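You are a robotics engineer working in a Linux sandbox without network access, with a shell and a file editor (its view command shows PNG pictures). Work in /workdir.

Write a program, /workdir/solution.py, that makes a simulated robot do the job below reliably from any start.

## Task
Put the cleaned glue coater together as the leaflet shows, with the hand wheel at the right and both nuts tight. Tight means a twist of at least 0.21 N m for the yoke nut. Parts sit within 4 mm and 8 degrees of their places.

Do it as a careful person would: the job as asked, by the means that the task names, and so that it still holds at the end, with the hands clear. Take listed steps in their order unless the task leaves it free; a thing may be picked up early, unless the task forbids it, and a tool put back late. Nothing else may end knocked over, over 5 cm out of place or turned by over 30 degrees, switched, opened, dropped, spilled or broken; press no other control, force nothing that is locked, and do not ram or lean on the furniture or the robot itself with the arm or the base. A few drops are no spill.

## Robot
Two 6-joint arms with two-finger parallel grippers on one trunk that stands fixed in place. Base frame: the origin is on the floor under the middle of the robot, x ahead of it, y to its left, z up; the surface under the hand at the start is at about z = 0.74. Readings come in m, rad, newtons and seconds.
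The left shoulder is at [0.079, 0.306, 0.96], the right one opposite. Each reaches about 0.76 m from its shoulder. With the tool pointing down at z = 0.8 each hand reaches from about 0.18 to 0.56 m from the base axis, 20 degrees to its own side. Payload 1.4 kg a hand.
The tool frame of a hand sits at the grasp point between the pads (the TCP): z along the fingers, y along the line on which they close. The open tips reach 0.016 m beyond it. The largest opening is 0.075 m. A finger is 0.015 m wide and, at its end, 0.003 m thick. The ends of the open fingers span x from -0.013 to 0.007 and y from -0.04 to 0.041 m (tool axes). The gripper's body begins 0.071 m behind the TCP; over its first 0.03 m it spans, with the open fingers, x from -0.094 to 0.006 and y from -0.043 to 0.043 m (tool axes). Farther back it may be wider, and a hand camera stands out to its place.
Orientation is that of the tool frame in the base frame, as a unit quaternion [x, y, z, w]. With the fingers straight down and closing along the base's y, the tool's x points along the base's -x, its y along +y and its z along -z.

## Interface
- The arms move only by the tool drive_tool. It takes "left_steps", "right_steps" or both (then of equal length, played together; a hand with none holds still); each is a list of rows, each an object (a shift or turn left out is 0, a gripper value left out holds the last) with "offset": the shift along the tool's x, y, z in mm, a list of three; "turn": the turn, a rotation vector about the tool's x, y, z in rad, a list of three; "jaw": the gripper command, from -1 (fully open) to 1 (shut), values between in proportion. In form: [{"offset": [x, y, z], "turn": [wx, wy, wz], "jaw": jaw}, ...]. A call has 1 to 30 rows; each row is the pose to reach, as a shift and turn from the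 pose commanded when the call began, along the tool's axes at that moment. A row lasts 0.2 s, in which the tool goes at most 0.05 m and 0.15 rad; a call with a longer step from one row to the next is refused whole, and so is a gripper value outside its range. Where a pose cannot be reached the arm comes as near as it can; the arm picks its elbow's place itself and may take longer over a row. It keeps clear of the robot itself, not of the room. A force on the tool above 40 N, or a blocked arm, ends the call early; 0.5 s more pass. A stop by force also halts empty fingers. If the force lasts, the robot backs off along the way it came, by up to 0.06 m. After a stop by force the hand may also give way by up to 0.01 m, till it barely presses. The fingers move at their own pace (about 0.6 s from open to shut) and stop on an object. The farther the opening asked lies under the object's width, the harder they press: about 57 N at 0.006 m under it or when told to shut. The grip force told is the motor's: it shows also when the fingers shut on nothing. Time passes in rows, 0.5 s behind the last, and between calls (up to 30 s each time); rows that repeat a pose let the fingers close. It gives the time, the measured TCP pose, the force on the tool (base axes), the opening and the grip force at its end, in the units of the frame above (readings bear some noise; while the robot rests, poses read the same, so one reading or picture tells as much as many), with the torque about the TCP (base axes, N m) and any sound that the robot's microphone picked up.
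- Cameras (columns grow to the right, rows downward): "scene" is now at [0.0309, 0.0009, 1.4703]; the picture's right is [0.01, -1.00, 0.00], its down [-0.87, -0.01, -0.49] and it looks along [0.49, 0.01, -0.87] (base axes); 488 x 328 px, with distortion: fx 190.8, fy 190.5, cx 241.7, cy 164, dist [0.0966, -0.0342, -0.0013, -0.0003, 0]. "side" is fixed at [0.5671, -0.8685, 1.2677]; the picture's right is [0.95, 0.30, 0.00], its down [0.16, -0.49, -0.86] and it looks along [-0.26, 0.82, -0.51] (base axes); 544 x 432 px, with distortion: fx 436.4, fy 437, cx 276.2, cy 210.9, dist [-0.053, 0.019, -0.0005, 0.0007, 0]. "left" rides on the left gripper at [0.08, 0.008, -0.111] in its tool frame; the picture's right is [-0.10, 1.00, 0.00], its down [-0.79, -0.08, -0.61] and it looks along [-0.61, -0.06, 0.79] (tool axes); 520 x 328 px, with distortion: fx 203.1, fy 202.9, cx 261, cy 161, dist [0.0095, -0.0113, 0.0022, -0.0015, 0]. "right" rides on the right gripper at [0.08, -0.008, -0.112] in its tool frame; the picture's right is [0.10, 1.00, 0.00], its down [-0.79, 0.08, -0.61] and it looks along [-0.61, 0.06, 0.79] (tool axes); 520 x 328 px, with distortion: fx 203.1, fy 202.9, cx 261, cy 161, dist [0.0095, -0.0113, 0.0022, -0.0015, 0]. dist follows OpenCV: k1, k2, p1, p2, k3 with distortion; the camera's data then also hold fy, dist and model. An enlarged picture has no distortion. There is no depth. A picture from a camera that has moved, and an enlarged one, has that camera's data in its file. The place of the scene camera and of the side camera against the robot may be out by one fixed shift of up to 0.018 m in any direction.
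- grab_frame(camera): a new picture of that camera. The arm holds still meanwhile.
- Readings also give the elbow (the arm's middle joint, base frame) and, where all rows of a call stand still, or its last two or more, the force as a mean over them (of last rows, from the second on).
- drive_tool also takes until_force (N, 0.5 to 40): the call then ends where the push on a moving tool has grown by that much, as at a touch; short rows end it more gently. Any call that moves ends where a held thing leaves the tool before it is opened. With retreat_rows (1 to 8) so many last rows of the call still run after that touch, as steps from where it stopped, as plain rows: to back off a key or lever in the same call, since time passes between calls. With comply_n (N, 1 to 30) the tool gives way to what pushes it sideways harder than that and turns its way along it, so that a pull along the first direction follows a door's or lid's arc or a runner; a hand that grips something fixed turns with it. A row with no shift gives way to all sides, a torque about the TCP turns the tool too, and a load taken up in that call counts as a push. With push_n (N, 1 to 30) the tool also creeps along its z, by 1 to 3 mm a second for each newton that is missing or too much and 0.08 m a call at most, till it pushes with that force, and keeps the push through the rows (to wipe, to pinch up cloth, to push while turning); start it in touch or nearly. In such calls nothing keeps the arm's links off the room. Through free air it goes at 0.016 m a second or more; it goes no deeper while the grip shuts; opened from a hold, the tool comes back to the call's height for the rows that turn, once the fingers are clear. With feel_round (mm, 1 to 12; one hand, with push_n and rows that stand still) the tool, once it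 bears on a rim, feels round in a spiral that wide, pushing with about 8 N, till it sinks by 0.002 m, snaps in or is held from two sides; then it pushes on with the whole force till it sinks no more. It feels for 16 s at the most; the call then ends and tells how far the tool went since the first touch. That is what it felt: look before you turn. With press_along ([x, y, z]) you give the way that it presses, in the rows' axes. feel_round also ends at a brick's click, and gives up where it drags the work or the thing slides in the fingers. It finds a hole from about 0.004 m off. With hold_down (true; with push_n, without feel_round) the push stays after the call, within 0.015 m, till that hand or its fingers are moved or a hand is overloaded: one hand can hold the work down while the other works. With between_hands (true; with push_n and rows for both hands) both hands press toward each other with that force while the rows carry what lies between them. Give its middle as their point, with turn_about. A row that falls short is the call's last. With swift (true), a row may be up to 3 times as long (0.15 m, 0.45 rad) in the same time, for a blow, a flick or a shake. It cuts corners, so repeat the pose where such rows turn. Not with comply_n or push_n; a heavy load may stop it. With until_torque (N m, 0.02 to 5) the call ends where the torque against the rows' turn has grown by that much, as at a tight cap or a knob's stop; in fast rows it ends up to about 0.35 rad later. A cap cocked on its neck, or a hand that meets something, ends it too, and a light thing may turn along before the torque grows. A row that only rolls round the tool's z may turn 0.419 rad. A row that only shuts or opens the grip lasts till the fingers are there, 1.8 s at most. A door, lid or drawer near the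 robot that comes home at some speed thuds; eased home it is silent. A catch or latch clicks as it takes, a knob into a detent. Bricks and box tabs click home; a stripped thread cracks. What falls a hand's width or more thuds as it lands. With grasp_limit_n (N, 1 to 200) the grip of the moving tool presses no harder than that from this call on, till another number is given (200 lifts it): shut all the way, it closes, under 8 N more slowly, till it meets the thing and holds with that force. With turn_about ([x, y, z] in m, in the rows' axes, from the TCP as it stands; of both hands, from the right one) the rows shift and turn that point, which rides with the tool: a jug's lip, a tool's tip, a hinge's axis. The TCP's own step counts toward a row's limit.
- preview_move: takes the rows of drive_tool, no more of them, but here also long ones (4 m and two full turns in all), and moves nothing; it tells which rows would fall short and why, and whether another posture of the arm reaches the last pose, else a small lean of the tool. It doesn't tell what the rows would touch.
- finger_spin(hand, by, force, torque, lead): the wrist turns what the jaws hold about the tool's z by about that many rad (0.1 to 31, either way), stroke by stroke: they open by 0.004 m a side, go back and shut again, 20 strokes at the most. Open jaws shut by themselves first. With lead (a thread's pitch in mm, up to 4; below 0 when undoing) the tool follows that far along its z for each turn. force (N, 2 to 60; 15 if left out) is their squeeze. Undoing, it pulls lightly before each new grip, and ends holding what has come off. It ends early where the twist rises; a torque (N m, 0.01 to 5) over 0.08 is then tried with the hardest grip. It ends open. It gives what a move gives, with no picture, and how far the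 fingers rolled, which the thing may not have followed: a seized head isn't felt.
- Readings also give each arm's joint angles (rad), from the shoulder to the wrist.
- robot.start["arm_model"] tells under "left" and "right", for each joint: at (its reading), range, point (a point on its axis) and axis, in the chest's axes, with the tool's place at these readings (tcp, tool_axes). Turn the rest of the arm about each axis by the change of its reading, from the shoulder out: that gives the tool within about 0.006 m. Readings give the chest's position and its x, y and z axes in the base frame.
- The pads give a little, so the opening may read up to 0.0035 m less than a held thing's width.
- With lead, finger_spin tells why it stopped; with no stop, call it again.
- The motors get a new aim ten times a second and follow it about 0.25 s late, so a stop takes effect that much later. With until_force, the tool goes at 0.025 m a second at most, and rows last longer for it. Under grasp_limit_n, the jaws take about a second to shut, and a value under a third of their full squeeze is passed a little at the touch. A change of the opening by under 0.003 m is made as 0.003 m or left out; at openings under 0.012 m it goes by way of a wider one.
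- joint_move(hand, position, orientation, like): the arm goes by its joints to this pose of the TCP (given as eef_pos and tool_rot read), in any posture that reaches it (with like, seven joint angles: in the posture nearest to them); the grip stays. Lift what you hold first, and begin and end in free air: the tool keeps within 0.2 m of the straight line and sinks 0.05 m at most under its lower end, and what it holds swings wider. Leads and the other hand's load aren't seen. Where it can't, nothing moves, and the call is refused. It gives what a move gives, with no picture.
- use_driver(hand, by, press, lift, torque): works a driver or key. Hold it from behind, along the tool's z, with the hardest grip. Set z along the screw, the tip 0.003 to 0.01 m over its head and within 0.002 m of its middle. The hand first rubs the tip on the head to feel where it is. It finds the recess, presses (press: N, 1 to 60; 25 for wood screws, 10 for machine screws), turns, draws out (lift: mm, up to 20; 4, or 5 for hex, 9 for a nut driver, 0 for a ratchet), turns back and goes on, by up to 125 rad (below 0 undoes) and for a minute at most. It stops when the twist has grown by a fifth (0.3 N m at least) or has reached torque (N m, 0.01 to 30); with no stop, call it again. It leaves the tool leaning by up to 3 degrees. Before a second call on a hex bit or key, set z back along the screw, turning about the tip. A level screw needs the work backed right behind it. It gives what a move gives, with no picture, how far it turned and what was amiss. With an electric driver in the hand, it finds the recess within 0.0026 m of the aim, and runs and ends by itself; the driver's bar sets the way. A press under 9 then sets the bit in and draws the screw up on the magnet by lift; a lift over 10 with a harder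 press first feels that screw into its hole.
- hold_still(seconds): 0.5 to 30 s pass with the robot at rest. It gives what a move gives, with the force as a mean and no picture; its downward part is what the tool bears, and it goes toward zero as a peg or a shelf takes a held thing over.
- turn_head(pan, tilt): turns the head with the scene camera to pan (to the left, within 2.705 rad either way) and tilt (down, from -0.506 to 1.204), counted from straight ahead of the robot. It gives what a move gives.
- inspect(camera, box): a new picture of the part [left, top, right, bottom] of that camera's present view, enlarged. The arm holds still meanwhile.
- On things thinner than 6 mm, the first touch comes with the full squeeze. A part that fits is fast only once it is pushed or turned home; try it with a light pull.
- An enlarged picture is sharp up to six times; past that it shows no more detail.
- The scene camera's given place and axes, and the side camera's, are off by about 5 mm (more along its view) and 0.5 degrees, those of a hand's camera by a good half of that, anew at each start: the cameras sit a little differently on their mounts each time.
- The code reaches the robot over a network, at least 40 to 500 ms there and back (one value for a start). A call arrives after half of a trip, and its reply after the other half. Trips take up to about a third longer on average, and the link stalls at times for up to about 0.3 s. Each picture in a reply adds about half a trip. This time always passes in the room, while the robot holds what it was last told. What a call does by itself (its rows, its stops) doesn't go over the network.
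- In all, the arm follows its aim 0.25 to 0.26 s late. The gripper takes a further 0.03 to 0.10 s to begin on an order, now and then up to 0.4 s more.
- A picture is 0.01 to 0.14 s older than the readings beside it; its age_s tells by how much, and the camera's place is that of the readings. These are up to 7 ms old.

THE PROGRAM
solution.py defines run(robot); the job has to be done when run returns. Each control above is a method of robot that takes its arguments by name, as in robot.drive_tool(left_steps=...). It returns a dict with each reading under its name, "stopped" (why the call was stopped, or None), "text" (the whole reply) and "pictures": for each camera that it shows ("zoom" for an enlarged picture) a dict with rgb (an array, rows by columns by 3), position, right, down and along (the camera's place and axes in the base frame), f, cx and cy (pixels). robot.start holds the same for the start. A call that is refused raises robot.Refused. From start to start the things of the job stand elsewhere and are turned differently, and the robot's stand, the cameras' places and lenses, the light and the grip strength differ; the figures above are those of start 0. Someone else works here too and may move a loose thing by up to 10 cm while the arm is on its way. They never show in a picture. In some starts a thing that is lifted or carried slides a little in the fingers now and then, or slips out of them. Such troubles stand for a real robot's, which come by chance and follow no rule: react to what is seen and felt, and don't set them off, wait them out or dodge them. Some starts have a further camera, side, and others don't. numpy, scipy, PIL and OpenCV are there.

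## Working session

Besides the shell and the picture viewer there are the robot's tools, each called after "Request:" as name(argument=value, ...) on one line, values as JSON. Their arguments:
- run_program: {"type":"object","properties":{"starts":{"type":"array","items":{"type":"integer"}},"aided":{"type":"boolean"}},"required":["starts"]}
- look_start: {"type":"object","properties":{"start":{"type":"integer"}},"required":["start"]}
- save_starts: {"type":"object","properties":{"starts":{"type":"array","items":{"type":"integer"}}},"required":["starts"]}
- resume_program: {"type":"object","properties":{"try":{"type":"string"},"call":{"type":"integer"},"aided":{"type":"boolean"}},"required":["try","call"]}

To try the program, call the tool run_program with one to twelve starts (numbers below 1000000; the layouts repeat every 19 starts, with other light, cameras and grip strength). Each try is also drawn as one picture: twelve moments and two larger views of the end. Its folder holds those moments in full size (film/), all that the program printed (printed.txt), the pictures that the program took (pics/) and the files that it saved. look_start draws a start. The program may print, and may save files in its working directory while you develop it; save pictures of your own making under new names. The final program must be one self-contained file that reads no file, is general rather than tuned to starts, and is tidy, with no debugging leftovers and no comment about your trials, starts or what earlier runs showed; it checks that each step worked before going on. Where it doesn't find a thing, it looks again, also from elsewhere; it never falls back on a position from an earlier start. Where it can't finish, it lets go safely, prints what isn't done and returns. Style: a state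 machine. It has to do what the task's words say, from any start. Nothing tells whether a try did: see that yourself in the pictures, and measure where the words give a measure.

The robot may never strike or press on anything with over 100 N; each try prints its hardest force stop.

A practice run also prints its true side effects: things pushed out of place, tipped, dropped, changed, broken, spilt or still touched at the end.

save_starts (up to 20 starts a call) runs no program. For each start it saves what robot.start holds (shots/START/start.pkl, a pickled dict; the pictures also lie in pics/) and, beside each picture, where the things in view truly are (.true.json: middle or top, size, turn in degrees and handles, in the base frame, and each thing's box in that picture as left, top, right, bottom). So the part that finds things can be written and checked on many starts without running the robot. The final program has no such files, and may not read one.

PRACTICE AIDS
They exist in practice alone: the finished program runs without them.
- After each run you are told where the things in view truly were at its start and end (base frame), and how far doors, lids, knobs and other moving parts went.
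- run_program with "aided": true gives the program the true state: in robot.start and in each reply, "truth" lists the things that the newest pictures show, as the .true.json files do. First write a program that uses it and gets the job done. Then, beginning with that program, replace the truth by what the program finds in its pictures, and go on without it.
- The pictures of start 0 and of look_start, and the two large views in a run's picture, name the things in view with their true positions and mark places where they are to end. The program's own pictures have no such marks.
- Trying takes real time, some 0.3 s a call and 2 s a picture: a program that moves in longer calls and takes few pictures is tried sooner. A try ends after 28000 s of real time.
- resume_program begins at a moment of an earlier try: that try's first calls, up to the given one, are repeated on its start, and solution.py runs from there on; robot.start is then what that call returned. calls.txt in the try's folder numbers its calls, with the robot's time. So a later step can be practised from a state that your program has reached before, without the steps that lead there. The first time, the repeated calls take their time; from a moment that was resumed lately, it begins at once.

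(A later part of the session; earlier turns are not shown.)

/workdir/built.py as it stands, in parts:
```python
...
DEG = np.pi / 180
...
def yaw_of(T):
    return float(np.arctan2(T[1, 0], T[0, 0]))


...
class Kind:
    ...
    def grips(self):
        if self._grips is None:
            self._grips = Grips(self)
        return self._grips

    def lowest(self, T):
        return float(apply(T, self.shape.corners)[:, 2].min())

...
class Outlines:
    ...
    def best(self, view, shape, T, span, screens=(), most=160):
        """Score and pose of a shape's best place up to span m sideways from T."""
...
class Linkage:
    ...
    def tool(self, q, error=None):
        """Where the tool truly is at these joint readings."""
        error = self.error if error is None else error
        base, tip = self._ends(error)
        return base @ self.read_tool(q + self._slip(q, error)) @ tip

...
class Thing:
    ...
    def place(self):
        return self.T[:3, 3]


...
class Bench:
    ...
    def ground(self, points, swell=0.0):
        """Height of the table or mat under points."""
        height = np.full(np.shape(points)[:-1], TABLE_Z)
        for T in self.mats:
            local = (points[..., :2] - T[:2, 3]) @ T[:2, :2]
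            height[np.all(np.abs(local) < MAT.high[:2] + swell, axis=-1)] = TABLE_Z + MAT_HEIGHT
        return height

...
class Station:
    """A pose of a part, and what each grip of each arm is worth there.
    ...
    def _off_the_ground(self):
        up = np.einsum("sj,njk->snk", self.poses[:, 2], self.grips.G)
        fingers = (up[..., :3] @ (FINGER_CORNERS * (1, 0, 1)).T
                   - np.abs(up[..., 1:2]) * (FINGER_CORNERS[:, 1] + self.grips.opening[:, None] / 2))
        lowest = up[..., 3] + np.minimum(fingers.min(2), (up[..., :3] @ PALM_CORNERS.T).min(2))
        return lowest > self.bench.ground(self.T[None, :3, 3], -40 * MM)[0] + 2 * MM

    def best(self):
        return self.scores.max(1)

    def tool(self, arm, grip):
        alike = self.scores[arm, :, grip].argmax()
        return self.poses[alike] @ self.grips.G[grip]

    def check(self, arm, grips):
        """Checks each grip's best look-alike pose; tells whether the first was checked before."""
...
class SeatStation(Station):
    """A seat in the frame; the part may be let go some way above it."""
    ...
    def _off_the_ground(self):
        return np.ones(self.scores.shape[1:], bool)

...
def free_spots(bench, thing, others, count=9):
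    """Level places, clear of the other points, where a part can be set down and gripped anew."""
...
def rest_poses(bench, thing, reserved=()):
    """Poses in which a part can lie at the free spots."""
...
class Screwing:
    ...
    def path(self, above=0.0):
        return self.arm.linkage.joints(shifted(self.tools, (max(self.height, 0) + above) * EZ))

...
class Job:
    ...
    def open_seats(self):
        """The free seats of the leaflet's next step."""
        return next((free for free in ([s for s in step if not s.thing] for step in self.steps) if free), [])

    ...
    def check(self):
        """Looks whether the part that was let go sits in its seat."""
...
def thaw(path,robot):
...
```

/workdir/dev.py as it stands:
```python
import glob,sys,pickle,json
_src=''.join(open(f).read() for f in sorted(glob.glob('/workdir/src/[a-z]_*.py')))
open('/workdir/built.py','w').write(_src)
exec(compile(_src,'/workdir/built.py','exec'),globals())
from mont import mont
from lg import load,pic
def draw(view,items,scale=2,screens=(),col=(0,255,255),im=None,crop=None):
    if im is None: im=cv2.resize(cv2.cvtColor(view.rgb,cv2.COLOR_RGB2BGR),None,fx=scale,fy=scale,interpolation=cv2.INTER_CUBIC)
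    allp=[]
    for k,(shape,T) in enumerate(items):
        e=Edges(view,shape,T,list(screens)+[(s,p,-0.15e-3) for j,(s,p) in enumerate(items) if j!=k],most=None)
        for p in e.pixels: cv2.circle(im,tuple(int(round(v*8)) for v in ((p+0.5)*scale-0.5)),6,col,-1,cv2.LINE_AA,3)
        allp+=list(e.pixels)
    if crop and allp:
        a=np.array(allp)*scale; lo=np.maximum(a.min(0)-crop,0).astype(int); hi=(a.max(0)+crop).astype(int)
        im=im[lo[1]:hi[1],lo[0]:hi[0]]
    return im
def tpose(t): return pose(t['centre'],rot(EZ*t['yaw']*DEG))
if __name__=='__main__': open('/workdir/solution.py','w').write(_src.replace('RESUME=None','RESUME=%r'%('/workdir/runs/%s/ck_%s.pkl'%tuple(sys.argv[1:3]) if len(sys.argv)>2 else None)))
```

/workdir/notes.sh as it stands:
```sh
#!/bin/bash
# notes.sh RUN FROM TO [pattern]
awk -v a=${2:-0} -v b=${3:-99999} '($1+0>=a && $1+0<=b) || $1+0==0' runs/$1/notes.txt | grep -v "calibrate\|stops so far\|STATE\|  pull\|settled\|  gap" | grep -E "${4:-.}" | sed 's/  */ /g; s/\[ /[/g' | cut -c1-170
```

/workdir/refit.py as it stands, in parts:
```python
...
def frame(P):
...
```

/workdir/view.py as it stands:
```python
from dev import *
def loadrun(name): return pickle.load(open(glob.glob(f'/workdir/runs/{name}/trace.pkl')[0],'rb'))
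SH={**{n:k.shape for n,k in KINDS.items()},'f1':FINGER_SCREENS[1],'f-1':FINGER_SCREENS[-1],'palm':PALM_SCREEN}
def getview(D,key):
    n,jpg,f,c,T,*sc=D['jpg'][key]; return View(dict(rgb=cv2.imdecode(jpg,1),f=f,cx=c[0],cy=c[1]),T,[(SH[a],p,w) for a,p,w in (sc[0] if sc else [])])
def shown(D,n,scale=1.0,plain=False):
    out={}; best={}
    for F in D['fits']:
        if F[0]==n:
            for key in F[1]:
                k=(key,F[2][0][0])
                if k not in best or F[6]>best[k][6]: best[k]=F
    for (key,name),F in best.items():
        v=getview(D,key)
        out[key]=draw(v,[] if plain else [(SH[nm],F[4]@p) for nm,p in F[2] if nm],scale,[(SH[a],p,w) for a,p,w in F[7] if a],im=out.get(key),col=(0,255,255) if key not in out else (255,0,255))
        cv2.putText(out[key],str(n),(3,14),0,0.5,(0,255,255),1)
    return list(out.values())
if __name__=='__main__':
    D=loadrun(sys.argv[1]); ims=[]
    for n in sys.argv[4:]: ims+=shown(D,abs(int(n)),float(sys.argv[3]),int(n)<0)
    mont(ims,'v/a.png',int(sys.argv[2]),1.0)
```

```bash
cd /workdir && cat src/g_measure.py
```

```text
# ---------------------------------------------------------------- measuring with a hand's camera

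ALONE = np.eye(4)


def extent(shape, T):
    """The corners of the box round a placed shape."""
    return apply(T, box(*np.c_[shape.low, shape.high].ravel()))


def slid(view, shape, guesses, span, screens, grain=None):
    """Each guess and where it matches best up to span m sideways, the best first; and how fine that is."""
    scale = view.f / norm(view.eye - guesses[0][:3, 3])
    grain = max(grain or min(shape.radius / 22, 2 * MM), 1 / scale)
    outlines = view.outlines(round(scale * grain * 2) / 2)
    matches = [(*outlines.best(view, shape, T, span, screens), T) for T in guesses]
    return [match[1:] for match in sorted(matches, key=lambda m: -m[0])], grain


def locate(view, shape, guesses, span, spread, screens=(), grain=None, tried=3):
    """The best fit of a shape that lies up to span m sideways from one of the guessed poses."""
    matches, grain = slid(view, shape, guesses, span, screens, grain)
    return max((fit([view], [(shape, ALONE)], T, spread, 3 * grain, screens) for T, _ in matches[:tried]),
               key=lambda f: f.score)


def grounded(bench, kind, T, eye):
    """The pose, moved along the ray from an eye, in which a part touches the table or a mat."""
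    ray = unit(T[:3, 3] - eye)
    for share in (1, 1, 0.5):
        T = shifted(T, ray * share * bench.height_of(kind, T) / max(-ray[2], 0.2))
    return T


def identify(view, bench, kind, place, span, screens, tried=6):
    """The best fit of a part that lies in any stance, also on the edge of a mat, near a place."""
    around = place + np.c_[ring(min(kind.shape.radius + 0.3 * span, 0.06), 16), np.zeros(16)]
    rise, leans = (bench.ground(around) - TABLE_Z) / MAT_HEIGHT, [np.eye(3)]
    if 0 < rise.sum() < 16 and not kind.raised:
        across = np.cross(unit(rise @ (around - place)), EZ)
        leans += [rot(across * share * min(MAT_HEIGHT / kind.shape.radius, 0.55)) for share in (0.45, 0.9)]
    guesses = [grounded(bench, kind, pose(place, lean) @ stance, view.eye)
               for lean, stance in itertools.product(leans, kind.stances)]
    matches, grain = slid(view, kind.shape, guesses, span, screens)
    tilt = min(0.1 * (1 if len(leans) > 1 else 0.3), 2 * MM / kind.shape.radius)
    known = prior((5 * MM, 5 * MM, 1.5 * MM), (tilt, tilt, 8 * DEG))
    starts = [grounded(bench, kind, pose(T[:3, 3], guess[:3, :3]), view.eye) for T, guess in matches[:tried]]
    return max((fit([view], [(kind.shape, ALONE)], T, known, 3 * grain, screens) for T in starts),
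               key=lambda f: f.score)


def tumbled(view, bench, kind, place, span, screens):
    """The best fits of a part that lies near a place in any way at all, as when it leans on something."""
    spins = Rotation.random(max(3000 // len(kind.alike), 400), 0).as_matrix()
    guesses = [grounded(bench, kind, pose(place, R), view.eye) for R in spins]
    matches, grain = slid(view, kind.shape, guesses, span, screens, kind.shape.radius / 13)
    starts = (grounded(bench, kind, pose(T[:3, 3], guess[:3, :3]), view.eye) for T, guess in matches)
    starts = itertools.islice((T for T in starts if norm(T[:3, 3] - place) < 1.3 * span), 24)
    fits = [fit([view], [(kind.shape, ALONE)], T, prior(5 * MM, 10 * DEG), 3 * grain, screens) for T in starts]
    return sorted(fits, key=lambda f: -f.score)[:3]


def finger_shift(sights):
    """How far fingers, seen at several openings, stand from where the camera's stated place has them."""
    def settle(shift):
        for reach in np.array([2, 1.3, 0.9, 0.7, 0.7]) * MM:
            information, pull, score = np.eye(3) / (2.5 * MM) ** 2, -shift / (2.5 * MM) ** 2, 0.0
            for (view, gap), s in itertools.product(sights, SIDES):
                wide = reach * view.f / 0.14
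                edges = Edges(view, FINGER_ENDS[s], pose(shift + s * gap / 2 * EY), most=None)
                offsets, firm = edges.search(view, wide)
                firm = firm / (1 + (2 * offsets / wide) ** 2) ** 2
                offset = np.take_along_axis(offsets, firm.argmax(1)[:, None], 1)[:, 0]
                near_tip = FINGER_ENDS[s].points[edges.index, 2] > -33 * MM
                weight, slopes = edges.weight / 12 * firm.max(1) * edges.outline * near_tip, edges.rate
                information, pull = information + slopes.T * weight @ slopes, pull + slopes.T * weight @ offset
                score += weight.sum()
            shift = shift + np.linalg.solve(information, pull)
        return score, shift

    down = sights[0][0].T[:3, 1]
    starts = [(a * EY + b * down) * 2.2 * MM for a in range(-3, 4) for b in range(-2, 3, 2)]
    return max(map(settle, starts), key=lambda found: found[0])[1]


def find_mount(arm):
    """Measures where the camera sits on the gripper, by the outline of the fingers."""
    sights = []
    for opening in (20 * MM, 55 * MM):
        arm.set_jaws(opening)
        tips = box(-30, 6, -opening / MM / 2 - 8, opening / MM / 2 + 8, -20, 16) * MM
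        view = arm.look(apply(arm.tool, tips), 5 * MM)
        view.T, view.screens = arm.read_mount, []
        sights.append((view, opening))
    arm.mount = shifted(arm.read_mount, -finger_shift(sights))


def at_tool(spread, frame, tool):
    """The covariance of a tool pose that is known from a sight of the frame."""
    carry = np.eye(6)
    carry[:3, 3:] = np.cross(tool[:3, 3] - frame[:3, 3], np.eye(3))
    return carry @ (spread + np.diag(np.r_[[0.3 * MM] * 3, [0.08 * DEG] * 3] ** 2)) @ carry.T


def lookouts(arm, bench, count=160):
    """Safe postures of all sorts from which the hand's camera sees the whole frame."""
    random = np.random.default_rng(0)
    corners = extent(FRAME.shape, bench.frame.T)
    tree, middle = cKDTree(bench.cloud()[::4]), corners.mean(0)
    postures = []
    for q in random.uniform((-0.7, -0.2, 0.8, -0.2, 0.9, -1.8), (1.2, 1.1, 2.5, 1.45, 2.25, 1.8), (12000, 6)):
        tool = arm.linkage.read_tool(q)
        if not (0.84 < tool[2, 3] < 1.04 and 0.22 < tool[0, 3] < middle[0] and tool[2, 2] < -0.55
                and -0.45 < arm.linkage.side * tool[1, 3] < 0.1):
            continue
        arm.camera.T = tool @ arm.mount
        body = gripper_corners(tool[None], WIDEST)[0]
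        if (0.18 < norm(arm.camera.eye - middle) < 0.46 and body[:, 2].min() > TABLE_Z + 0.1
                and arm.camera.within(arm.camera.project(corners)[0], 0).mean() > 0.8
                and tree.query(body)[0].min() > 0.07
                and not PALM_SCREEN.hides(apply(inv(tool), middle[None]), arm.mount[:3, 3], 0.01)[0]):
            postures.append(q)
        if len(postures) == count:
            break
    return postures


def calibrate(arm, bench, sights=7):
    """Learns an arm's errors from sights of the frame out of the most telling postures."""
    frame, linkage = bench.frame.T, arm.linkage
    linkage.error, linkage.sightings = 0 * linkage.error, []
    postures = lookouts(arm, bench)
    gains = []
    for q in postures:
        slopes, tool = linkage.sensitivity(q), linkage.tool(q)
        gains.append(slopes.T @ np.linalg.solve(at_tool(np.diag([3e-7] * 3 + [3e-6] * 3), frame, tool), slopes))
    known = np.eye(len(linkage.error))
    for _ in range(min(sights + 6, len(postures))):
        seen = len(linkage.sightings)
        worth = np.linalg.slogdet(known + np.array(gains))[1]
        if seen < 2:
            worth += 300 * np.minimum([linkage.tool(q)[2, 3] for q in postures], 0.98)
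        q, gain = postures.pop(worth.argmax()), gains.pop(worth.argmax())
        try:
            arm.follow(arm.route(bench, q, 25 * MM if seen > 1 else 60 * MM))
        except NoWay:
            continue
        if arm.mount is arm.read_mount:
            find_mount(arm)
            arm.set_jaws(WIDEST)
        span = (0.055, 0.035, 0.025, 0.015)[min(seen, 3)]
        view = arm.look(extent(FRAME.shape, frame), span / 2)
        middle = apply(frame, 0.06 * EZ)
        ray = unit(middle - view.eye)
        guesses = [shifted(about(middle, rot(ray * roll * span * 0.8)) @ frame, ray * far * span * 0.35)
                   for roll in range(-2, 3) for far in (-1, 0, 1)]
        found = locate(view, FRAME.shape, guesses, span, prior(0.03, 0.1))
        found = max(found, fit([view], [(FRAME.shape, ALONE)], found.T, prior(0.03, 0.1), 10 * MM), key=lambda f: f.score)
        note("calibrate", arm.hand, seen, found.share, mm(step_between(frame, found.T)))
        if found.share > 0.42:
            tool = frame @ inv(found.T) @ arm.tool
            linkage.learn(arm.q, tool, at_tool(np.linalg.inv(found.information), frame, tool))
            known += gain
        if len(linkage.sightings) == sights:
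            return
    if len(linkage.sightings) < 4:
        raise Trouble(f"the {arm.hand} hand's camera does not find the frame")


def screens_near(bench, thing):
    """The known things near a thing, which may hide it."""
    near = [t for t in bench.things if t is not thing
            and norm(t.place - thing.place) < t.kind.shape.radius + thing.kind.shape.radius + 0.05]
    return [(t.kind.shape, t.T, 0.8 * MM) for t in near]


def sight_frame(arm, bench, views, spread):
    """Corrects the arm's pose and its views by where the frame shows; tells whether it showed."""
    views.append(arm.look(extent(FRAME.shape, bench.frame.T), 0))
    T, screens, fits = bench.frame.T, screens_near(bench, bench.frame), []
    bodies = [body for body in bench.assembly() if body[0] in (FRAME.shape, YOKE.shape)]
    screens = [s for s in screens if all(s[0] is not shape for shape, _ in bodies)]
    for wide in (spread, 3.5 * MM, 6 * MM):
        fits.append(fit(views, bodies, T, prior(wide, wide / 0.25), 3 * wide, screens))
        if fits[-1].share > 0.56:
            break
    found = max(fits, key=lambda f: f.score)
    note("frame", found.share, mm(step_between(T, found.T)))
    if found.share < 0.43:
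        return False
    motion = T @ inv(found.T)
    arm.linkage.drift = motion @ arm.linkage.drift
    for view in views:
        view.correct(motion)
    return True


def find_frame(arm, bench):
    """Measures the frame anew after it has been moved."""
    for attempt in range(3):
        view = arm.look(extent(FRAME.shape, bench.frame.T), 15 * MM)
        guesses = [bench.frame.T @ turn(EZ, a * 3 * DEG) for a in range(-3, 4)]
        found = locate(view, FRAME.shape, guesses, 25 * MM, prior((0.02, 0.02, 0.004), (0.01, 0.01, 0.1)),
                       screens_near(bench, bench.frame))
        note("find frame", found.share, mm(step_between(bench.frame.T, found.T)))
        if found.share > 0.45:
            return bench.move_frame(found.T)
        for q in lookouts(arm, bench, attempt + 1)[-1:]:
            arm.follow(arm.route(bench, q))
    raise Lost("the frame is not found")


def fit_part(views, kind, T, screens):
    """The fit of a part near a pose; several views judge it each alone, as they agree only within their doubt."""
    bodies = [(kind.shape, ALONE)]
    found = fit(views, bodies, T, prior(4 * MM, np.array([3, 3, 15 if kind is NUT else 3]) * DEG, T), 6 * MM, screens)
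    if len(views) == 1:
        return found
    each = [fit([view], bodies, found.T, prior(view.doubt, 0.5 * DEG), 2 * view.doubt, screens) for view in views]
    return Fit(found.T, found.information, sum(f.found for f in each), sum(f.expected for f in each))


def or_twin(views, kind, found, screens):
    """A part's fit, or that of the part turned over if it shows clearly better."""
    twins = [fit_part(views, kind, T, screens) for T in kind.twins(found.T)]
    return max([found, *twins], key=lambda f: f.score + 0.07 * found.expected * (f is found))


def measure_loose(arm, bench, thing):
    """The pose of the thing in front of the open fingers."""
    kind, screens, known = thing.kind, screens_near(bench, thing), prior(4 * MM, 3 * DEG)
    views, bodies, found = [arm.look(extent(kind.shape, thing.T), 12 * MM)], [(kind.shape, ALONE)], None
    if kind is not FRAME and bench.in_frame(thing.T) and sight_frame(arm, bench, views, 2 * MM):
        found = fit(views[:1], bodies, thing.T, prior(1 * MM, 1.5 * DEG), 3 * MM, screens)
    if not found or found.share < 0.45:
        found = max(locate(views[0], kind.shape, [thing.T], 12 * MM, known, screens),
                    fit(views[:1], bodies, thing.T, known, 8 * MM, screens), key=lambda f: f.score)
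    if kind is not FRAME:
        found = or_twin(views[:1], kind, found, screens)
        if found.share < 0.52:
            other = recognise([arm.look(extent(kind.shape, thing.T), 35 * MM)], bench, thing, 35 * MM)
            found = other if other.share > found.share + 0.1 else found
    note("take", kind.name, found.share, mm(step_between(thing.T, found.T)))
    if found.share < 0.38:
        raise Lost(f"the {kind.name} is not where it was", thing)
    return kind.nearest(found.T, thing.T)


def measure_grip(arm, bench, view, spread):
    """Fits the held part between the fingers, where it may have slid; tells whether it showed."""
    held, tool = arm.held, arm.tool
    held.T, shape, screens = arm.load, held.kind.shape, screens_near(bench, held)

    def loose(by):
        return prior((by, 0.4 * MM, by), (1.2 * DEG, by / 0.025, 1.2 * DEG), tool)

    found = fit([view], [(shape, ALONE)], held.T, loose(spread), 3 * spread, screens)
    if found.share < 0.62:
        slid = [tool @ turn(EY, a * 7 * DEG) @ arm.grip for a in range(-3, 4)]
        other = locate(view, shape, slid, 8 * MM, loose(3 * MM), screens)
        if other.share > found.share + 0.06 and abs((inv(tool) @ other.T - arm.grip)[1, 3]) < 2 * MM:
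            found = other
    note("grip", found.share, found.expected, mm(step_between(arm.grip, inv(tool) @ found.T)))
    if found.share > 0.4 and found.found > 150:
        arm.grip, held.T = inv(tool) @ found.T, found.T
    return found.share > 0.3


def find_in_seat(arm, bench, thing, seat):
    """Where a part that was let go in its seat shows from two or three sides, or None."""
    shape, frame = thing.kind.shape, bench.frame.T
    thing.T = frame @ seat.home(inv(frame) @ thing.T)
    guesses = [shifted(thing.T, h * EZ) for h in np.arange(0, seat.mouth + 8 * MM, 5 * MM)]
    views, best, screens = [], None, screens_near(bench, thing)
    for _ in tour(arm, bench, thing, 5):
        pair = [arm.look(extent(shape, thing.T), 10 * MM)]
        if not sight_frame(arm, bench, pair, 2 * MM):
            continue
        views.append(pair[0])
        if len(views) > 1:
            known = prior(3 * MM, 4 * DEG)
            best = or_twin(views, thing.kind, fit_part(views, thing.kind, thing.T, screens), screens)
            if best.share < 0.6:
                views.append(pair[1])
                starts = [locate(view, shape, guesses, 4 * MM, known, screens).T for view in (views[0], *pair)]
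                best = max([best] + [fit_part(views, thing.kind, T, screens) for T in starts],
                           key=lambda f: f.share * (f.found > 100))
            note("CHECK", thing.kind.name, best.share, best.expected, mm(step_between(inv(frame) @ thing.T, inv(frame) @ best.T)), seat.off(inv(frame) @ best.T))
            if len(views) > 3 or best.share > 0.45 and seat.off(inv(frame) @ best.T) < 1:
                break
    return best.T if best and best.share > 0.4 else None


def recognise(views, bench, thing, span):
    """The best fit of a loose part that may lie in another stance, up to span m from where it was."""
    kind, screens = thing.kind, screens_near(bench, thing)
    starts = [identify(view, bench, kind, thing.place, span, screens).T for view in views] + [thing.T]
    fits = [fit_part(views, kind, T, screens) for T in starts]
    if not any(f.share > 0.58 and f.found > 100 for f in fits):
        starts = [f.T for view in views for f in tumbled(view, bench, kind, thing.place, span, screens)]
        usual = np.median([f.expected for f in fits])
        fits += [f for f in (fit_part(views, kind, T, screens) for T in starts)
                 if f.share > 0.52 and f.expected > 0.6 * usual]
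    found = or_twin(views, kind, max(fits, key=lambda f: f.score if f.found > 100 else -np.inf), screens)
    note("recognise", kind.name, found.share, found.found, mm(step_between(thing.T, kind.nearest(found.T, thing.T))))
    return found


def tour(arm, bench, thing, count, steep=0):
    """Takes the hand's camera to one vantage on a thing after the other."""
    for tool in itertools.islice(vantages(arm, bench, thing, steep), count):
        try:
            arm.travel(bench, tool)
        except NoWay:
            continue
        yield


def vantages(arm, bench, thing, steep):
    """Safe tool poses from which the hand's camera sees a thing, the best first and then unlike ones.

    steep is the worth of standing high above it.
    """
    axes = np.array([rot(EZ * bearing) @ rot(EY * (np.pi - tilt)) @ rot(EZ * roll)
                     for bearing in np.arange(-120, 121, 30) * DEG for tilt in np.arange(5, 70, 15) * DEG
                     for roll in np.arange(-90, 91, 30) * DEG])
    tools = np.concatenate([backed(np.array([pose(thing.place, R) for R in axes]), d) for d in (0.08, 0.13, 0.2)])
    tools = tools[arm.linkage.slack(arm.linkage.joints(tools)) > 0.12]
    if len(tools):
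        apart, above = bench.clearance(arm.linkage, tools, WIDEST, bench.cloud())
        tools = tools[np.minimum(apart, above) > 0.023]
    eyes = (tools @ arm.mount)[:, :3, 3]
    points = thing.cloud[::max(1, len(thing.cloud) // 40)]
    others = [(shape, inv(T)) for shape, T, _ in screens_near(bench, thing)]
    merit = steep * eyes[:, 2] - 2 * np.linalg.norm(eyes - thing.place, axis=1)
    for k, eye in enumerate(eyes):
        hidden = [shape.hides(apply(back, points), apply(back, eye)) for shape, back in others]
        merit[k] -= np.mean(np.any(hidden, axis=0))
    ways = unit(eyes - thing.place)
    while np.isfinite(merit).any():
        best = merit.argmax()
        merit[ways @ ways[best] > np.cos(20 * DEG)] = -np.inf
        merit -= 0.6 * np.maximum(ways @ ways[best], 0.4)
        yield tools[best]
```

```bash
cd /workdir && ./notes.sh 033_start67 505 560; ls runs/033_start67/ck_5*; ls runs/033_start58/ck_8[6-9]*; cat src/d_reach.py
```

```text
508 frame 0.65 [-0.1 0.3 0.8 0.2 0.2 -0. ]
508 CHECK sleeve 0.84 1025.66 [0.5 -0.7 0.3 -0.1 0.7 -1.1] 0.25
509 TRUE spring sleeve [78. -1. 111.] -108.0 0
509 PLAN sleeve 2 right 16.0 -7.69 43.93 45.0
512 take sleeve 0.86 [6.7 -6.3 -7. 2.3 -0.7 3.6]
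516 recognise sleeve 0.9 424.69 [-0.2 -0. 0.2 0.5 -0.6 0. ]
516 FETCH right [0.38 -0.16 0.757]
518 take sleeve 0.92 [1.2 1.4 1.4 -0.2 -0.2 0.1]
522 grip 0.51 403.94 [-1.1 0.1 1.9 -0. 1.4 -0.6]
525 grip 0.59 372.64 [-0.1 -0.1 0.2 -0. -0.3 -1.1]
526 set down [-0. -0.5 -0.9 -0.3 0.2 0.2]
533 recognise sleeve 0.86 457.27 [-0. 2.9 -0.2 1.1 1.1 5.5]
533 FETCH right [0.38 -0.16 0.757]
536 take sleeve 0.92 [1.4 -1. 0.3 -1.3 0. -0.4]
543 grip 0.84 338.73 [-2.1 -0.1 -0.3 0. -1.8 -1.4]
545 grip 0.87 312.0 [-0.1 0.1 0.1 0. 0.1 -0.4]
546 set down [-1.1 -0.9 -0.4 -0. 0.5 0.2]
554 recognise sleeve 0.86 470.63 [2.2 3. 0.2 -0.3 -0.9 0.1]
554 FETCH right [0.38 -0.16 0.757]
556 take sleeve 0.92 [2.1 -1.5 0. -0.7 -0.3 0.2]
560 grip 0.73 480.34 [-0.4 0. -0.3 -0. 0.7 -0.7]
runs/033_start67/ck_501.pkl
runs/033_start67/ck_509.pkl
runs/033_start67/ck_512.pkl
runs/033_start67/ck_516.pkl
runs/033_start67/ck_522.pkl
runs/033_start67/ck_529.pkl
runs/033_start67/ck_533.pkl
runs/033_start67/ck_543.pkl
runs/033_start67/ck_549.pkl
runs/033_start67/ck_554.pkl
runs/033_start67/ck_560.pkl
runs/033_start67/ck_566.pkl
runs/033_start67/ck_572.pkl
runs/033_start67/ck_578.pkl
runs/033_start67/ck_584.pkl
runs/033_start67/ck_588.pkl
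runs/033_start67/ck_598.pkl
runs/033_start58/ck_862.pkl
runs/033_start58/ck_866.pkl
runs/033_start58/ck_875.pkl
runs/033_start58/ck_879.pkl
runs/033_start58/ck_885.pkl
runs/033_start58/ck_892.pkl
runs/033_start58/ck_896.pkl


# ---------------------------------------------------------------- the arms' reach

HANDS = ("right", "left")
LIMITS = np.array([(-2.583, 3.019), (-1.536, 2.059), (0.035, 3.054), (-1.536, 1.536), (0.035, 3.107),
                   (-2.059, 2.059)])
UPPER_ARM, FOREARM, CRANK, WRIST = 0.264, np.hypot(0.245, 0.06), np.arctan2(0.06, 0.245), 0.074
LEAST_BEND = 0.6
TO_WRIST = np.array([-0.044, 0, -0.1663])
FLANGE = turn(EY, np.pi / 2) @ pose(-TO_WRIST)


class Linkage:
    """An arm's joints and links, with the errors that its camera has revealed.

    error holds everywhere; drift is the motion that makes up for what is left of
    it near the posture from which the frame was last seen.
    """

    SPREAD = np.r_[[12 * MM] * 3, [1.5 * DEG] * 3, [1.8 * DEG] * 6,
                   np.array([0.06, 0.1, 0.4, 1.2]) * DEG, [1.5 * MM] * 3, [0.35 * DEG] * 3]

    def __init__(self, hand):
        self.side = 1.0 if hand == "right" else -1.0
        self.shoulder = np.array([0.06, -0.3 * self.side, 0.96])
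        self.error = np.zeros(len(self.SPREAD))
        self.drift = np.eye(4)
        self.sightings = []

    def links(self, q):
        s, q = self.side, np.moveaxis(q, -1, 0)
        steps = (hinge(self.shoulder, 2, s * q[0]), hinge(0.02 * EX, 1, q[1]),
                 hinge(UPPER_ARM * EZ, 1, q[2] - np.pi / 2), hinge((0.245, 0, 0.06), 1, q[3]),
                 hinge(WRIST * EX, 2, s * (np.pi / 2 - q[4])), hinge(0 * EX, 0, s * q[5]), FLANGE)
        return list(itertools.accumulate(steps, np.matmul))

    def read_tool(self, q):
        """The tool pose that the robot reads at these joint angles."""
        return self.links(q)[-1]

    def read_joints(self, T):
        """The joint angles at which the robot reads a tool pose, or a stack of them."""
        R = T[..., :3, :3]
        x, y, z = np.moveaxis(T[..., :3, 3] + R @ TO_WRIST - self.shoulder, -1, 0)
        bearing = np.arctan2(y, x)
        c, s = np.cos(bearing)[..., None], np.sin(bearing)[..., None]
        out, across = c * R[..., 0, :] + s * R[..., 1, :], c * R[..., 1, :] - s * R[..., 0, :]
        pitch = np.arctan2(-R[..., 2, 2], out[..., 2])
        u, v = np.hypot(x, y) - 0.02 - WRIST * np.cos(pitch), z + WRIST * np.sin(pitch)
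        bend = (u * u + v * v - UPPER_ARM ** 2 - FOREARM ** 2) / (2 * UPPER_ARM * FOREARM)
        bend = np.where(bend < 1, np.arccos(np.clip(bend, -1, 1)), 1 - bend)
        lift = np.arctan2(u, v) - np.arctan2(FOREARM * np.sin(bend), UPPER_ARM + FOREARM * np.cos(bend))
        return np.stack([self.side * bearing, lift, bend + CRANK, pitch - lift - bend - CRANK + np.pi / 2,
                         np.pi / 2 - self.side * np.arcsin(np.clip(across[..., 2], -1, 1)),
                         self.side * np.arctan2(across[..., 0], across[..., 1])], -1)

    @staticmethod
    def _slip(q, error):
        """How far the links stand from their readings: offsets, and sag under their weight."""
        fore = q[..., 1] + q[..., 2] - np.pi / 2
        hand = fore + q[..., 3]
        wrist = (1.1 + 0.5 * np.sin(q[..., 4])) * np.cos(hand)
        elbow = 5.3 * np.cos(fore - CRANK) + wrist
        loads = np.stack([0 * hand, 8.6 * np.sin(q[..., 1]) + elbow - 7.5, elbow - 5.8, wrist - 0.6,
                          0.5 * np.sin(hand) * np.cos(q[..., 4]), 0 * hand], -1)
        return error[6:12] + loads * np.r_[0, error[12:16], 0]

    def _ends(self, error):
        base = shifted(about(self.shoulder, rot(error[3:6])), error[:3])
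        return self.drift @ base, nudged(np.eye(4), error[16:])

    def tool(self, q, error=None):
        """Where the tool truly is at these joint readings."""
        error = self.error if error is None else error
        base, tip = self._ends(error)
        return base @ self.read_tool(q + self._slip(q, error)) @ tip

    def joints(self, T):
        """The joint readings that truly bring the tool to a pose, or to a stack of them."""
        base, tip = self._ends(self.error)
        q = self.read_joints(inv(base) @ T @ inv(tip))
        return q - self._slip(q - self.error[6:12], self.error)

    def joints_near(self, T):
        """The same; but where the elbow would be too straight, the tool leans outward by a few degrees."""
        q = self.joints(T)
        if q[2] >= LEAST_BEND:
            return q
        axis = unit(np.cross(self.shoulder - T[:3, 3], T[:3, 2]))
        leaning = self.joints(np.array([pose(T[:3, 3], rot(axis * a * DEG) @ T[:3, :3]) for a in np.arange(0, 4, 0.1)]))
        return next((q for q in leaning if q[2] >= LEAST_BEND), leaning[-1])

    @staticmethod
    def slack(q):
        """How far joint angles stay from the limits and from a stretched elbow (rad)."""
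        room = np.minimum(q - LIMITS[:, 0], LIMITS[:, 1] - q).min(-1)
        return np.minimum(room, (q[..., 2] - LEAST_BEND) / 1.6 + 0.03)

    def jacobian(self, q, point):
        """Motion of a point on the tool, and the tool's turn, for each joint's turn."""
        links, s = self.links(q), self.side
        axes = [T[:3, :3] @ a for T, a in zip(links, (s * EZ, EY, EY, EY, -s * EZ, s * EX))]
        return np.array([np.r_[np.cross(a, point - T[:3, 3]), a] for a, T in zip(axes, links)]).T

    def balls(self, q):
        """Centres of balls of 45 mm radius that cover the forearm and wrist, for a stack of angles."""
        fore = q[:, 1] + q[:, 2] - np.pi / 2
        hand = fore + q[:, 3]
        elbow = np.c_[0.02 + UPPER_ARM * np.sin(q[:, 1]), UPPER_ARM * np.cos(q[:, 1])]
        along = FOREARM * np.c_[np.cos(fore - CRANK), -np.sin(fore - CRANK)]
        wrist = elbow + along + WRIST * np.c_[np.cos(hand), -np.sin(hand)]
        flat = np.stack([elbow + k * along for k in (0, 0.25, 0.5, 0.75, 1)]
                        + [wrist, wrist + 0.06 * np.c_[np.sin(hand), np.cos(hand)]], 1)
        bearing = self.side * q[:, :1]
        local = np.stack([flat[..., 0] * np.cos(bearing), flat[..., 0] * np.sin(bearing), flat[..., 1]], -1)
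        return self.shoulder + self.error[:3] + local

    def off_body(self, q):
        """How far the arm stays from the room that the robot keeps free round its body."""
        corners, balls = gripper_corners(self.read_tool(q), WIDEST), self.balls(q) - self.error[:3]
        room = []
        for points, radius in ((corners, 0.0), (balls, 0.04)):
            x, y, z = np.moveaxis(points, -1, 0)
            deck = np.hypot(np.maximum(x - 0.16, 0), np.maximum(z - 0.865, 0))
            room.append(np.minimum(deck, np.hypot(x + 0.043, y) - 0.03).min(1) - radius)
        return np.minimum(*room) - 0.018

    def sensitivity(self, q):
        """How the tool's true pose changes with each error, in units of its spread."""
        here = self.tool(q)
        return np.array([step_between(here, self.tool(q, self.error + step)) / 0.01
                         for step in np.diag(self.SPREAD) * 0.01]).T

    def learn(self, q, T, spread):
        """Takes in that the tool was seen at T, with this covariance, at these readings."""
        spread = spread + np.diag(np.r_[[0.5 * MM] * 3, [0.1 * DEG] * 3] ** 2)
        self.sightings.append([q, T, np.linalg.inv(spread), self.sensitivity(q)])
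        for _ in range(4):
            information, pull = np.eye(len(self.error)), -self.error / self.SPREAD
            for joints, seen, firmness, slopes in self.sightings:
                miss = step_between(self.tool(joints), seen)
                trust = firmness / (1 + miss @ firmness @ miss / 30)
                information += slopes.T @ trust @ slopes
                pull += slopes.T @ trust @ miss
            self.error = self.error + np.linalg.solve(information, pull) * self.SPREAD


# ---------------------------------------------------------------- the bench

TABLE_Z = 0.74
MAT_HEIGHT = 9 * MM
MAT = Shape([box(-167.5, 167.5, -155, 155, 0, 9)], spacing=6)
PEGS = Shape([lathe(((9, 3), (17, 3)), (109, 50 * s), 6) for s in SIDES]).skin(3 * MM)


class Thing:
    """A part on the bench, in a hand or in its seat."""

    def __init__(self, kind, T):
        self.kind, self.T = kind, T
        self.seat, self.inspected = None, False

    @property
    def cloud(self):
        return apply(self.T, self.kind.cloud)

    @property
    def place(self):
        return self.T[:3, 3]


class Seat:
    """A part's place in the frame and the way down into it (heights above the seat, mm).

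    The part starts down at clear, meets its guides at mouth, and is let go at one
    of drops.  It is first stirred on the guides, where its friction is rub, up to
    stirs times.  Then it meets them leaning (degrees about x and y) and off to one
    side (mm along x and y), so that an edge catches as a shove (N) slides it to the
    middle.  On its way down it is pushed outward (N), past the collar of a roller
    below it.  The fingers then open by spare.
    """

    def __init__(self, kind, at, clear, mouth, drops, stirs, lean, aside, shove=2.5, rub=0.35, outward=0, spare=9):
        self.kind, self.at = kind, pose(np.array(at) * MM)
        self.clear, self.mouth, self.drops = clear * MM, mouth * MM, np.array(drops) * MM
        self.stirs, self.rub = stirs, rub
        self.lean, self.aside, self.shove = np.array(lean) * DEG, np.array(aside) * MM, shove
        self.outward, self.spare = outward * np.sign(at[0]), spare * MM
        self.thing, self.tries = None, 0

    def off(self, T):
        """How far a pose (frame's axes) is from this seat; under 1 the part sits in it."""
        home = self.home(T)
        middle = np.vstack([np.diag(self.kind.shape.low), np.diag(self.kind.shape.high)])
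        lifted = (apply(T, middle) - apply(home, middle))[:, 2].max() - (8.5 * MM if self.kind is NUT else 0)
        leeway = 1.4 * MM if self.kind in (STEEL, RUBBER) else MM
        return max(lifted / (2.4 * leeway), norm((T - home)[:2, 3]) / (3.4 * leeway), angle_between(T, home) / (7 * DEG))

    def home(self, T):
        """The part's pose in this seat that looks right and is turned most like T (frame's axes)."""
        at = self.kind.nearest(self.at, T)
        if self.kind.axis is not None:
            at[:3, :3] = swing(T[:3, :3] @ self.kind.axis, at[:3, :3] @ self.kind.axis) @ T[:3, :3]
        return at


def leaflet_steps():
    """The seats in the order of the leaflet; those of one step are in one list."""
    def pair(kind, z, *way, y=0, **more):
        return [Seat(kind, (POST_X * s, y * s, z), *way, **more) for s in SIDES]

    slot, groove = (1, (-4.5, 9), (3, -3)), (2, (0, 3), (-3, 0))
    return [[Seat(TROUGH, (0, 0, 25.2), 120, 4.2, (0,), 0, (-4, 2.5), (-3, -3), 2)],
            pair(LOWER, 36.1, 133, 95.9, (30, 50, 65, 78, 84), *slot),
            [Seat(STEEL, (0, 0, 43.8), 124, 5, (0, 3), *groove, spare=2.4)],
            pair(MIDDLE, 65.1, 117, 79.9, (0, 20, 35, 50, 65), *slot, outward=2),
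            [Seat(RUBBER, (0, 0, 85.8), 82, 5, (0, 3), *groove)],
            pair(UPPER, 98.4, 75, 38.1, (0, 12, 22, 28), *slot, outward=2),
            pair(SLEEVE, 111.5, 40, 8.5, (0, 2), 2, (0, 12), (2.5, 0), rub=0.75),
            [Seat(YOKE, (0, 0, 127.8), 42, 26, (0, 6), 4, (0, 0), (1.5, 1.5), 1)],
            pair(NUT, 140, 34, 17.8, (8.5,), 2, (-8, 8), (2, 2), 1, 0.45, y=STUD_Y),
            [Seat(FEED, (0, SOCKET_Y, 39), 45, 13.8, (0, 4), 1, (-6, 4), (-3, -3))]]


class Bench:
    """What is known of the table and the things on it."""

    def __init__(self, frame):
        self.frame = frame
        self.things = [frame]
        self.mats, self.stands, self.backdrop = [], [], None
        self.fixtures = np.zeros((0, 3))
        self.front = np.array([1.0, 0.0, -0.2])
        self.handicaps, self.misses = {}, []

    def loose(self, kind=None):
        return [t for t in self.things[1:] if not t.seat and kind in (None, t.kind)]

    def assembly(self):
        """The shapes of the frame and of the parts in their seats, with their poses in the frame."""
        return [(t.kind.shape, inv(self.frame.T) @ t.T) for t in self.things if t.seat or t is self.frame]

    def lacks(self, kind):
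        """How many parts of a kind are not accounted for."""
        return 1 + (kind in SMALL_PARTS) - sum(t.kind is kind for t in self.things)

    def give_up(self, thing):
        """Forgets a loose part that a hand's camera did not find, and notes where that was."""
        if thing in self.loose():
            self.things.remove(thing)
            self.misses.append(thing)

    def inside(self, points):
        """How far points lie behind the table's front edge."""
        return points[..., :2] @ self.front[:2] + self.front[2]

    def ground(self, points, swell=0.0):
        """Height of the table or mat under points."""
        height = np.full(np.shape(points)[:-1], TABLE_Z)
        for T in self.mats:
            local = (points[..., :2] - T[:2, 3]) @ T[:2, :2]
            height[np.all(np.abs(local) < MAT.high[:2] + swell, axis=-1)] = TABLE_Z + MAT_HEIGHT
        return height

    def height_of(self, kind, T):
        """How far a part would have to sink to touch the ground, or its stands."""
        points = apply(T, kind.cloud[::max(1, len(kind.cloud) // 400)])
        local = apply(inv(self.frame.T), points)[:, :2]
        on_base = np.all((local > FRAME.shape.low[:2] + 4 * MM) & (local < FRAME.shape.high[:2] - 4 * MM), axis=1)
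        ground = np.where(on_base, TABLE_Z + 14.5 * MM, self.ground(points, -1.5 * MM))
        return float((points[:, 2] - ground).min()) - kind.raised

    def in_frame(self, T):
        x, y, _ = apply(inv(self.frame.T), T[:3, 3])
        return abs(x) < 0.1 and abs(y) < 0.045

    def move_frame(self, T):
        motion = T @ inv(self.frame.T)
        for thing in self.things:
            if thing.seat or thing is self.frame:
                thing.T = motion @ thing.T

    def cloud(self, without=()):
        return np.vstack([self.fixtures] + [t.cloud for t in self.things if t not in without])

    def clearance(self, linkage, tools, gaps, cloud):
        """How far gripper and arm stay from the cloud, and the gripper from the ground."""
        corners = gripper_corners(tools, gaps)
        above = (corners[..., 2] - self.ground(corners, 3 * MM)).min(1)
        low, high = corners.min((0, 1)) - Field.FAR, corners.max((0, 1)) + Field.FAR
        apart = gripper_clearance(tools, gaps, cloud[np.all((cloud > low) & (cloud < high), axis=1)])
        q = linkage.joints(tools)
        balls, apart = linkage.balls(q), np.minimum(apart, linkage.off_body(q))
        above = np.minimum(above, balls[..., 2].min(1) - TABLE_Z - 0.06)
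        close = balls[..., 2] < cloud[:, 2].max(initial=0) + 0.07
        if close.any():
            room = np.full(close.shape, np.inf)
            room[close] = cKDTree(cloud[::5], balanced_tree=False).query(balls[close], distance_upper_bound=0.08)[0]
            apart = np.minimum(apart, room.min(1) - 0.05)
        return apart, above
```

```bash
cd /workdir && cat > /tmp/t7.py <<'EOF'
import sys; sys.path.insert(0,'/workdir')
from view import *
for run,ck in (('033_start67',533),('033_start67',516),('033_start58',896),('033_start58',879)):
    job,state,n=thaw(f'runs/{run}/ck_{ck}.pkl',None)
    b=job.bench; th=job.thing; seats=job.open_seats()
    print(run,ck,state,th.kind.name,th.place,'z axis',th.T[:3,2], 'frame',b.frame.place,yaw_of(b.frame.T)/DEG, 'lowest',th.kind.lowest(th.T), 'ground',b.ground(th.place[None]))
    cloud=b.cloud([th])
    st=Station(b,job.linkages,th.kind,th.T,cloud)
    print(' start finite', np.isfinite(st.best()).sum(1), len(st.grips.G), 'off ground',st._off_the_ground().any(0).sum())
    print(' spots',np.array(free_spots(b,th,cloud)).round(3).tolist())
    rp=rest_poses(b,th); print(' rests',len(rp))
    goals=[SeatStation(b,job.linkages,s,cloud) for s in seats]
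    print(' goal finite',[np.isfinite(g.best()).sum(1) for g in goals])
    both=np.isfinite(st.best())&np.isfinite(goals[0].best()); print(' both',both.sum(1))
    for arm in (0,1):
        idx=np.flatnonzero(np.isfinite(st.best()[arm]))
        if len(idx):
            for _ in range(80): st.check(arm,idx)
    print(' after check', np.isfinite(st.best()).sum(1))
    for g in np.flatnonzero(np.isfinite(st.best()[0]))[:400:8]:
        T=st.tool(0,g); print('    ',g,st.grips.width[g],st.best()[0,g].round(2),T[:3,2].round(2),st.grips.G[g][:3,2].round(2))
EOF
OMP_NUM_THREADS=1 python3 /tmp/t7.py
```

```text
033_start67 533 State.TAKE sleeve [ 0.38  -0.158  0.757] z axis [-0.153  0.988  0.004] frame [0.416 0.058 0.739] -82.18210273206043 lowest 0.7489033244362102 ground [0.749]
 start finite [192  86] 434 off ground 195
 spots [[0.56, 0.06, 0.74], [0.54, 0.16, 0.74], [0.38, -0.16, 0.749], [0.52, -0.12, 0.749], [0.46, -0.22, 0.749], [0.38, -0.28, 0.749], [0.38, 0.42, 0.749], [0.52, -0.3, 0.749], [0.44, -0.36, 0.749]]
 rests 90
 goal finite [array([335, 406])]
 both [177  81]
 after check [12  0]
     87 0.016 -0.44 [-0.04  0.09 -1.  ] [ 1.    0.   -0.09]
     214 0.016 -0.29 [-0.03 -0.   -1.  ] [-1.  0. -0.]
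033_start67 516 State.TAKE sleeve [ 0.551 -0.399  0.75 ] z axis [0.287 0.958 0.016] frame [0.416 0.058 0.739] -82.18210273206043 lowest 0.7418055361456283 ground [0.74]
 start finite [62  0] 434 off ground 66
 spots [[0.56, 0.06, 0.74], [0.54, 0.16, 0.74], [0.38, -0.16, 0.749], [0.52, -0.12, 0.749], [0.46, -0.22, 0.749], [0.38, -0.28, 0.749], [0.38, 0.42, 0.749], [0.52, -0.3, 0.749], [0.44, -0.36, 0.749]]
 rests 90
 goal finite [array([335, 406])]
 both [56  0]
 after check [31  0]
     12 0.016 -1.81 [-0.15 -0.54 -0.83] [ 0.82  0.   -0.57]
     108 0.016 -2.43 [ 0.16  0.49 -0.86] [-0.87  0.    0.5 ]
     191 0.016 -0.0 [ 0.04  0.09 -0.99] [-1.    0.    0.09]
     262 0.016 -0.3 [-0.06 -0.24 -0.97] [0.97 0.   0.26]
033_start58 896 State.TAKE nut [ 0.32  -0.118  0.756] z axis [ 0.001  0.027 -1.   ] frame [0.405 0.079 0.74 ] -89.83588153700141 lowest 0.7478175465882421 ground [0.749]
 start finite [0 0] 288 off ground 0
 spots [[0.32, -0.12, 0.749], [0.56, 0.14, 0.74], [0.54, 0.04, 0.74], [0.42, -0.14, 0.749], [0.36, -0.22, 0.749], [0.5, -0.08, 0.749], [0.44, -0.28, 0.749], [0.3, -0.3, 0.749], [0.5, 0.22, 0.74]]
 rests 333
 goal finite [array([ 81, 136])]
 both [0 0]
 after check [0 0]
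033_start58 879 State.TAKE nut [ 0.678 -0.195  0.748] z axis [ 0.014 -0.037 -0.999] frame [0.405 0.079 0.74 ] -89.83588153700141 lowest 0.7394376657272602 ground [0.74]
 start finite [0 0] 288 off ground 0
 spots [[0.32, -0.12, 0.749], [0.56, 0.14, 0.74], [0.54, 0.04, 0.74], [0.42, -0.14, 0.749], [0.36, -0.22, 0.749], [0.5, -0.08, 0.749], [0.44, -0.28, 0.749], [0.3, -0.3, 0.749], [0.5, 0.22, 0.74]]
 rests 333
 goal finite [array([ 81, 136])]
 both [0 0]
 after check [0 0]
```

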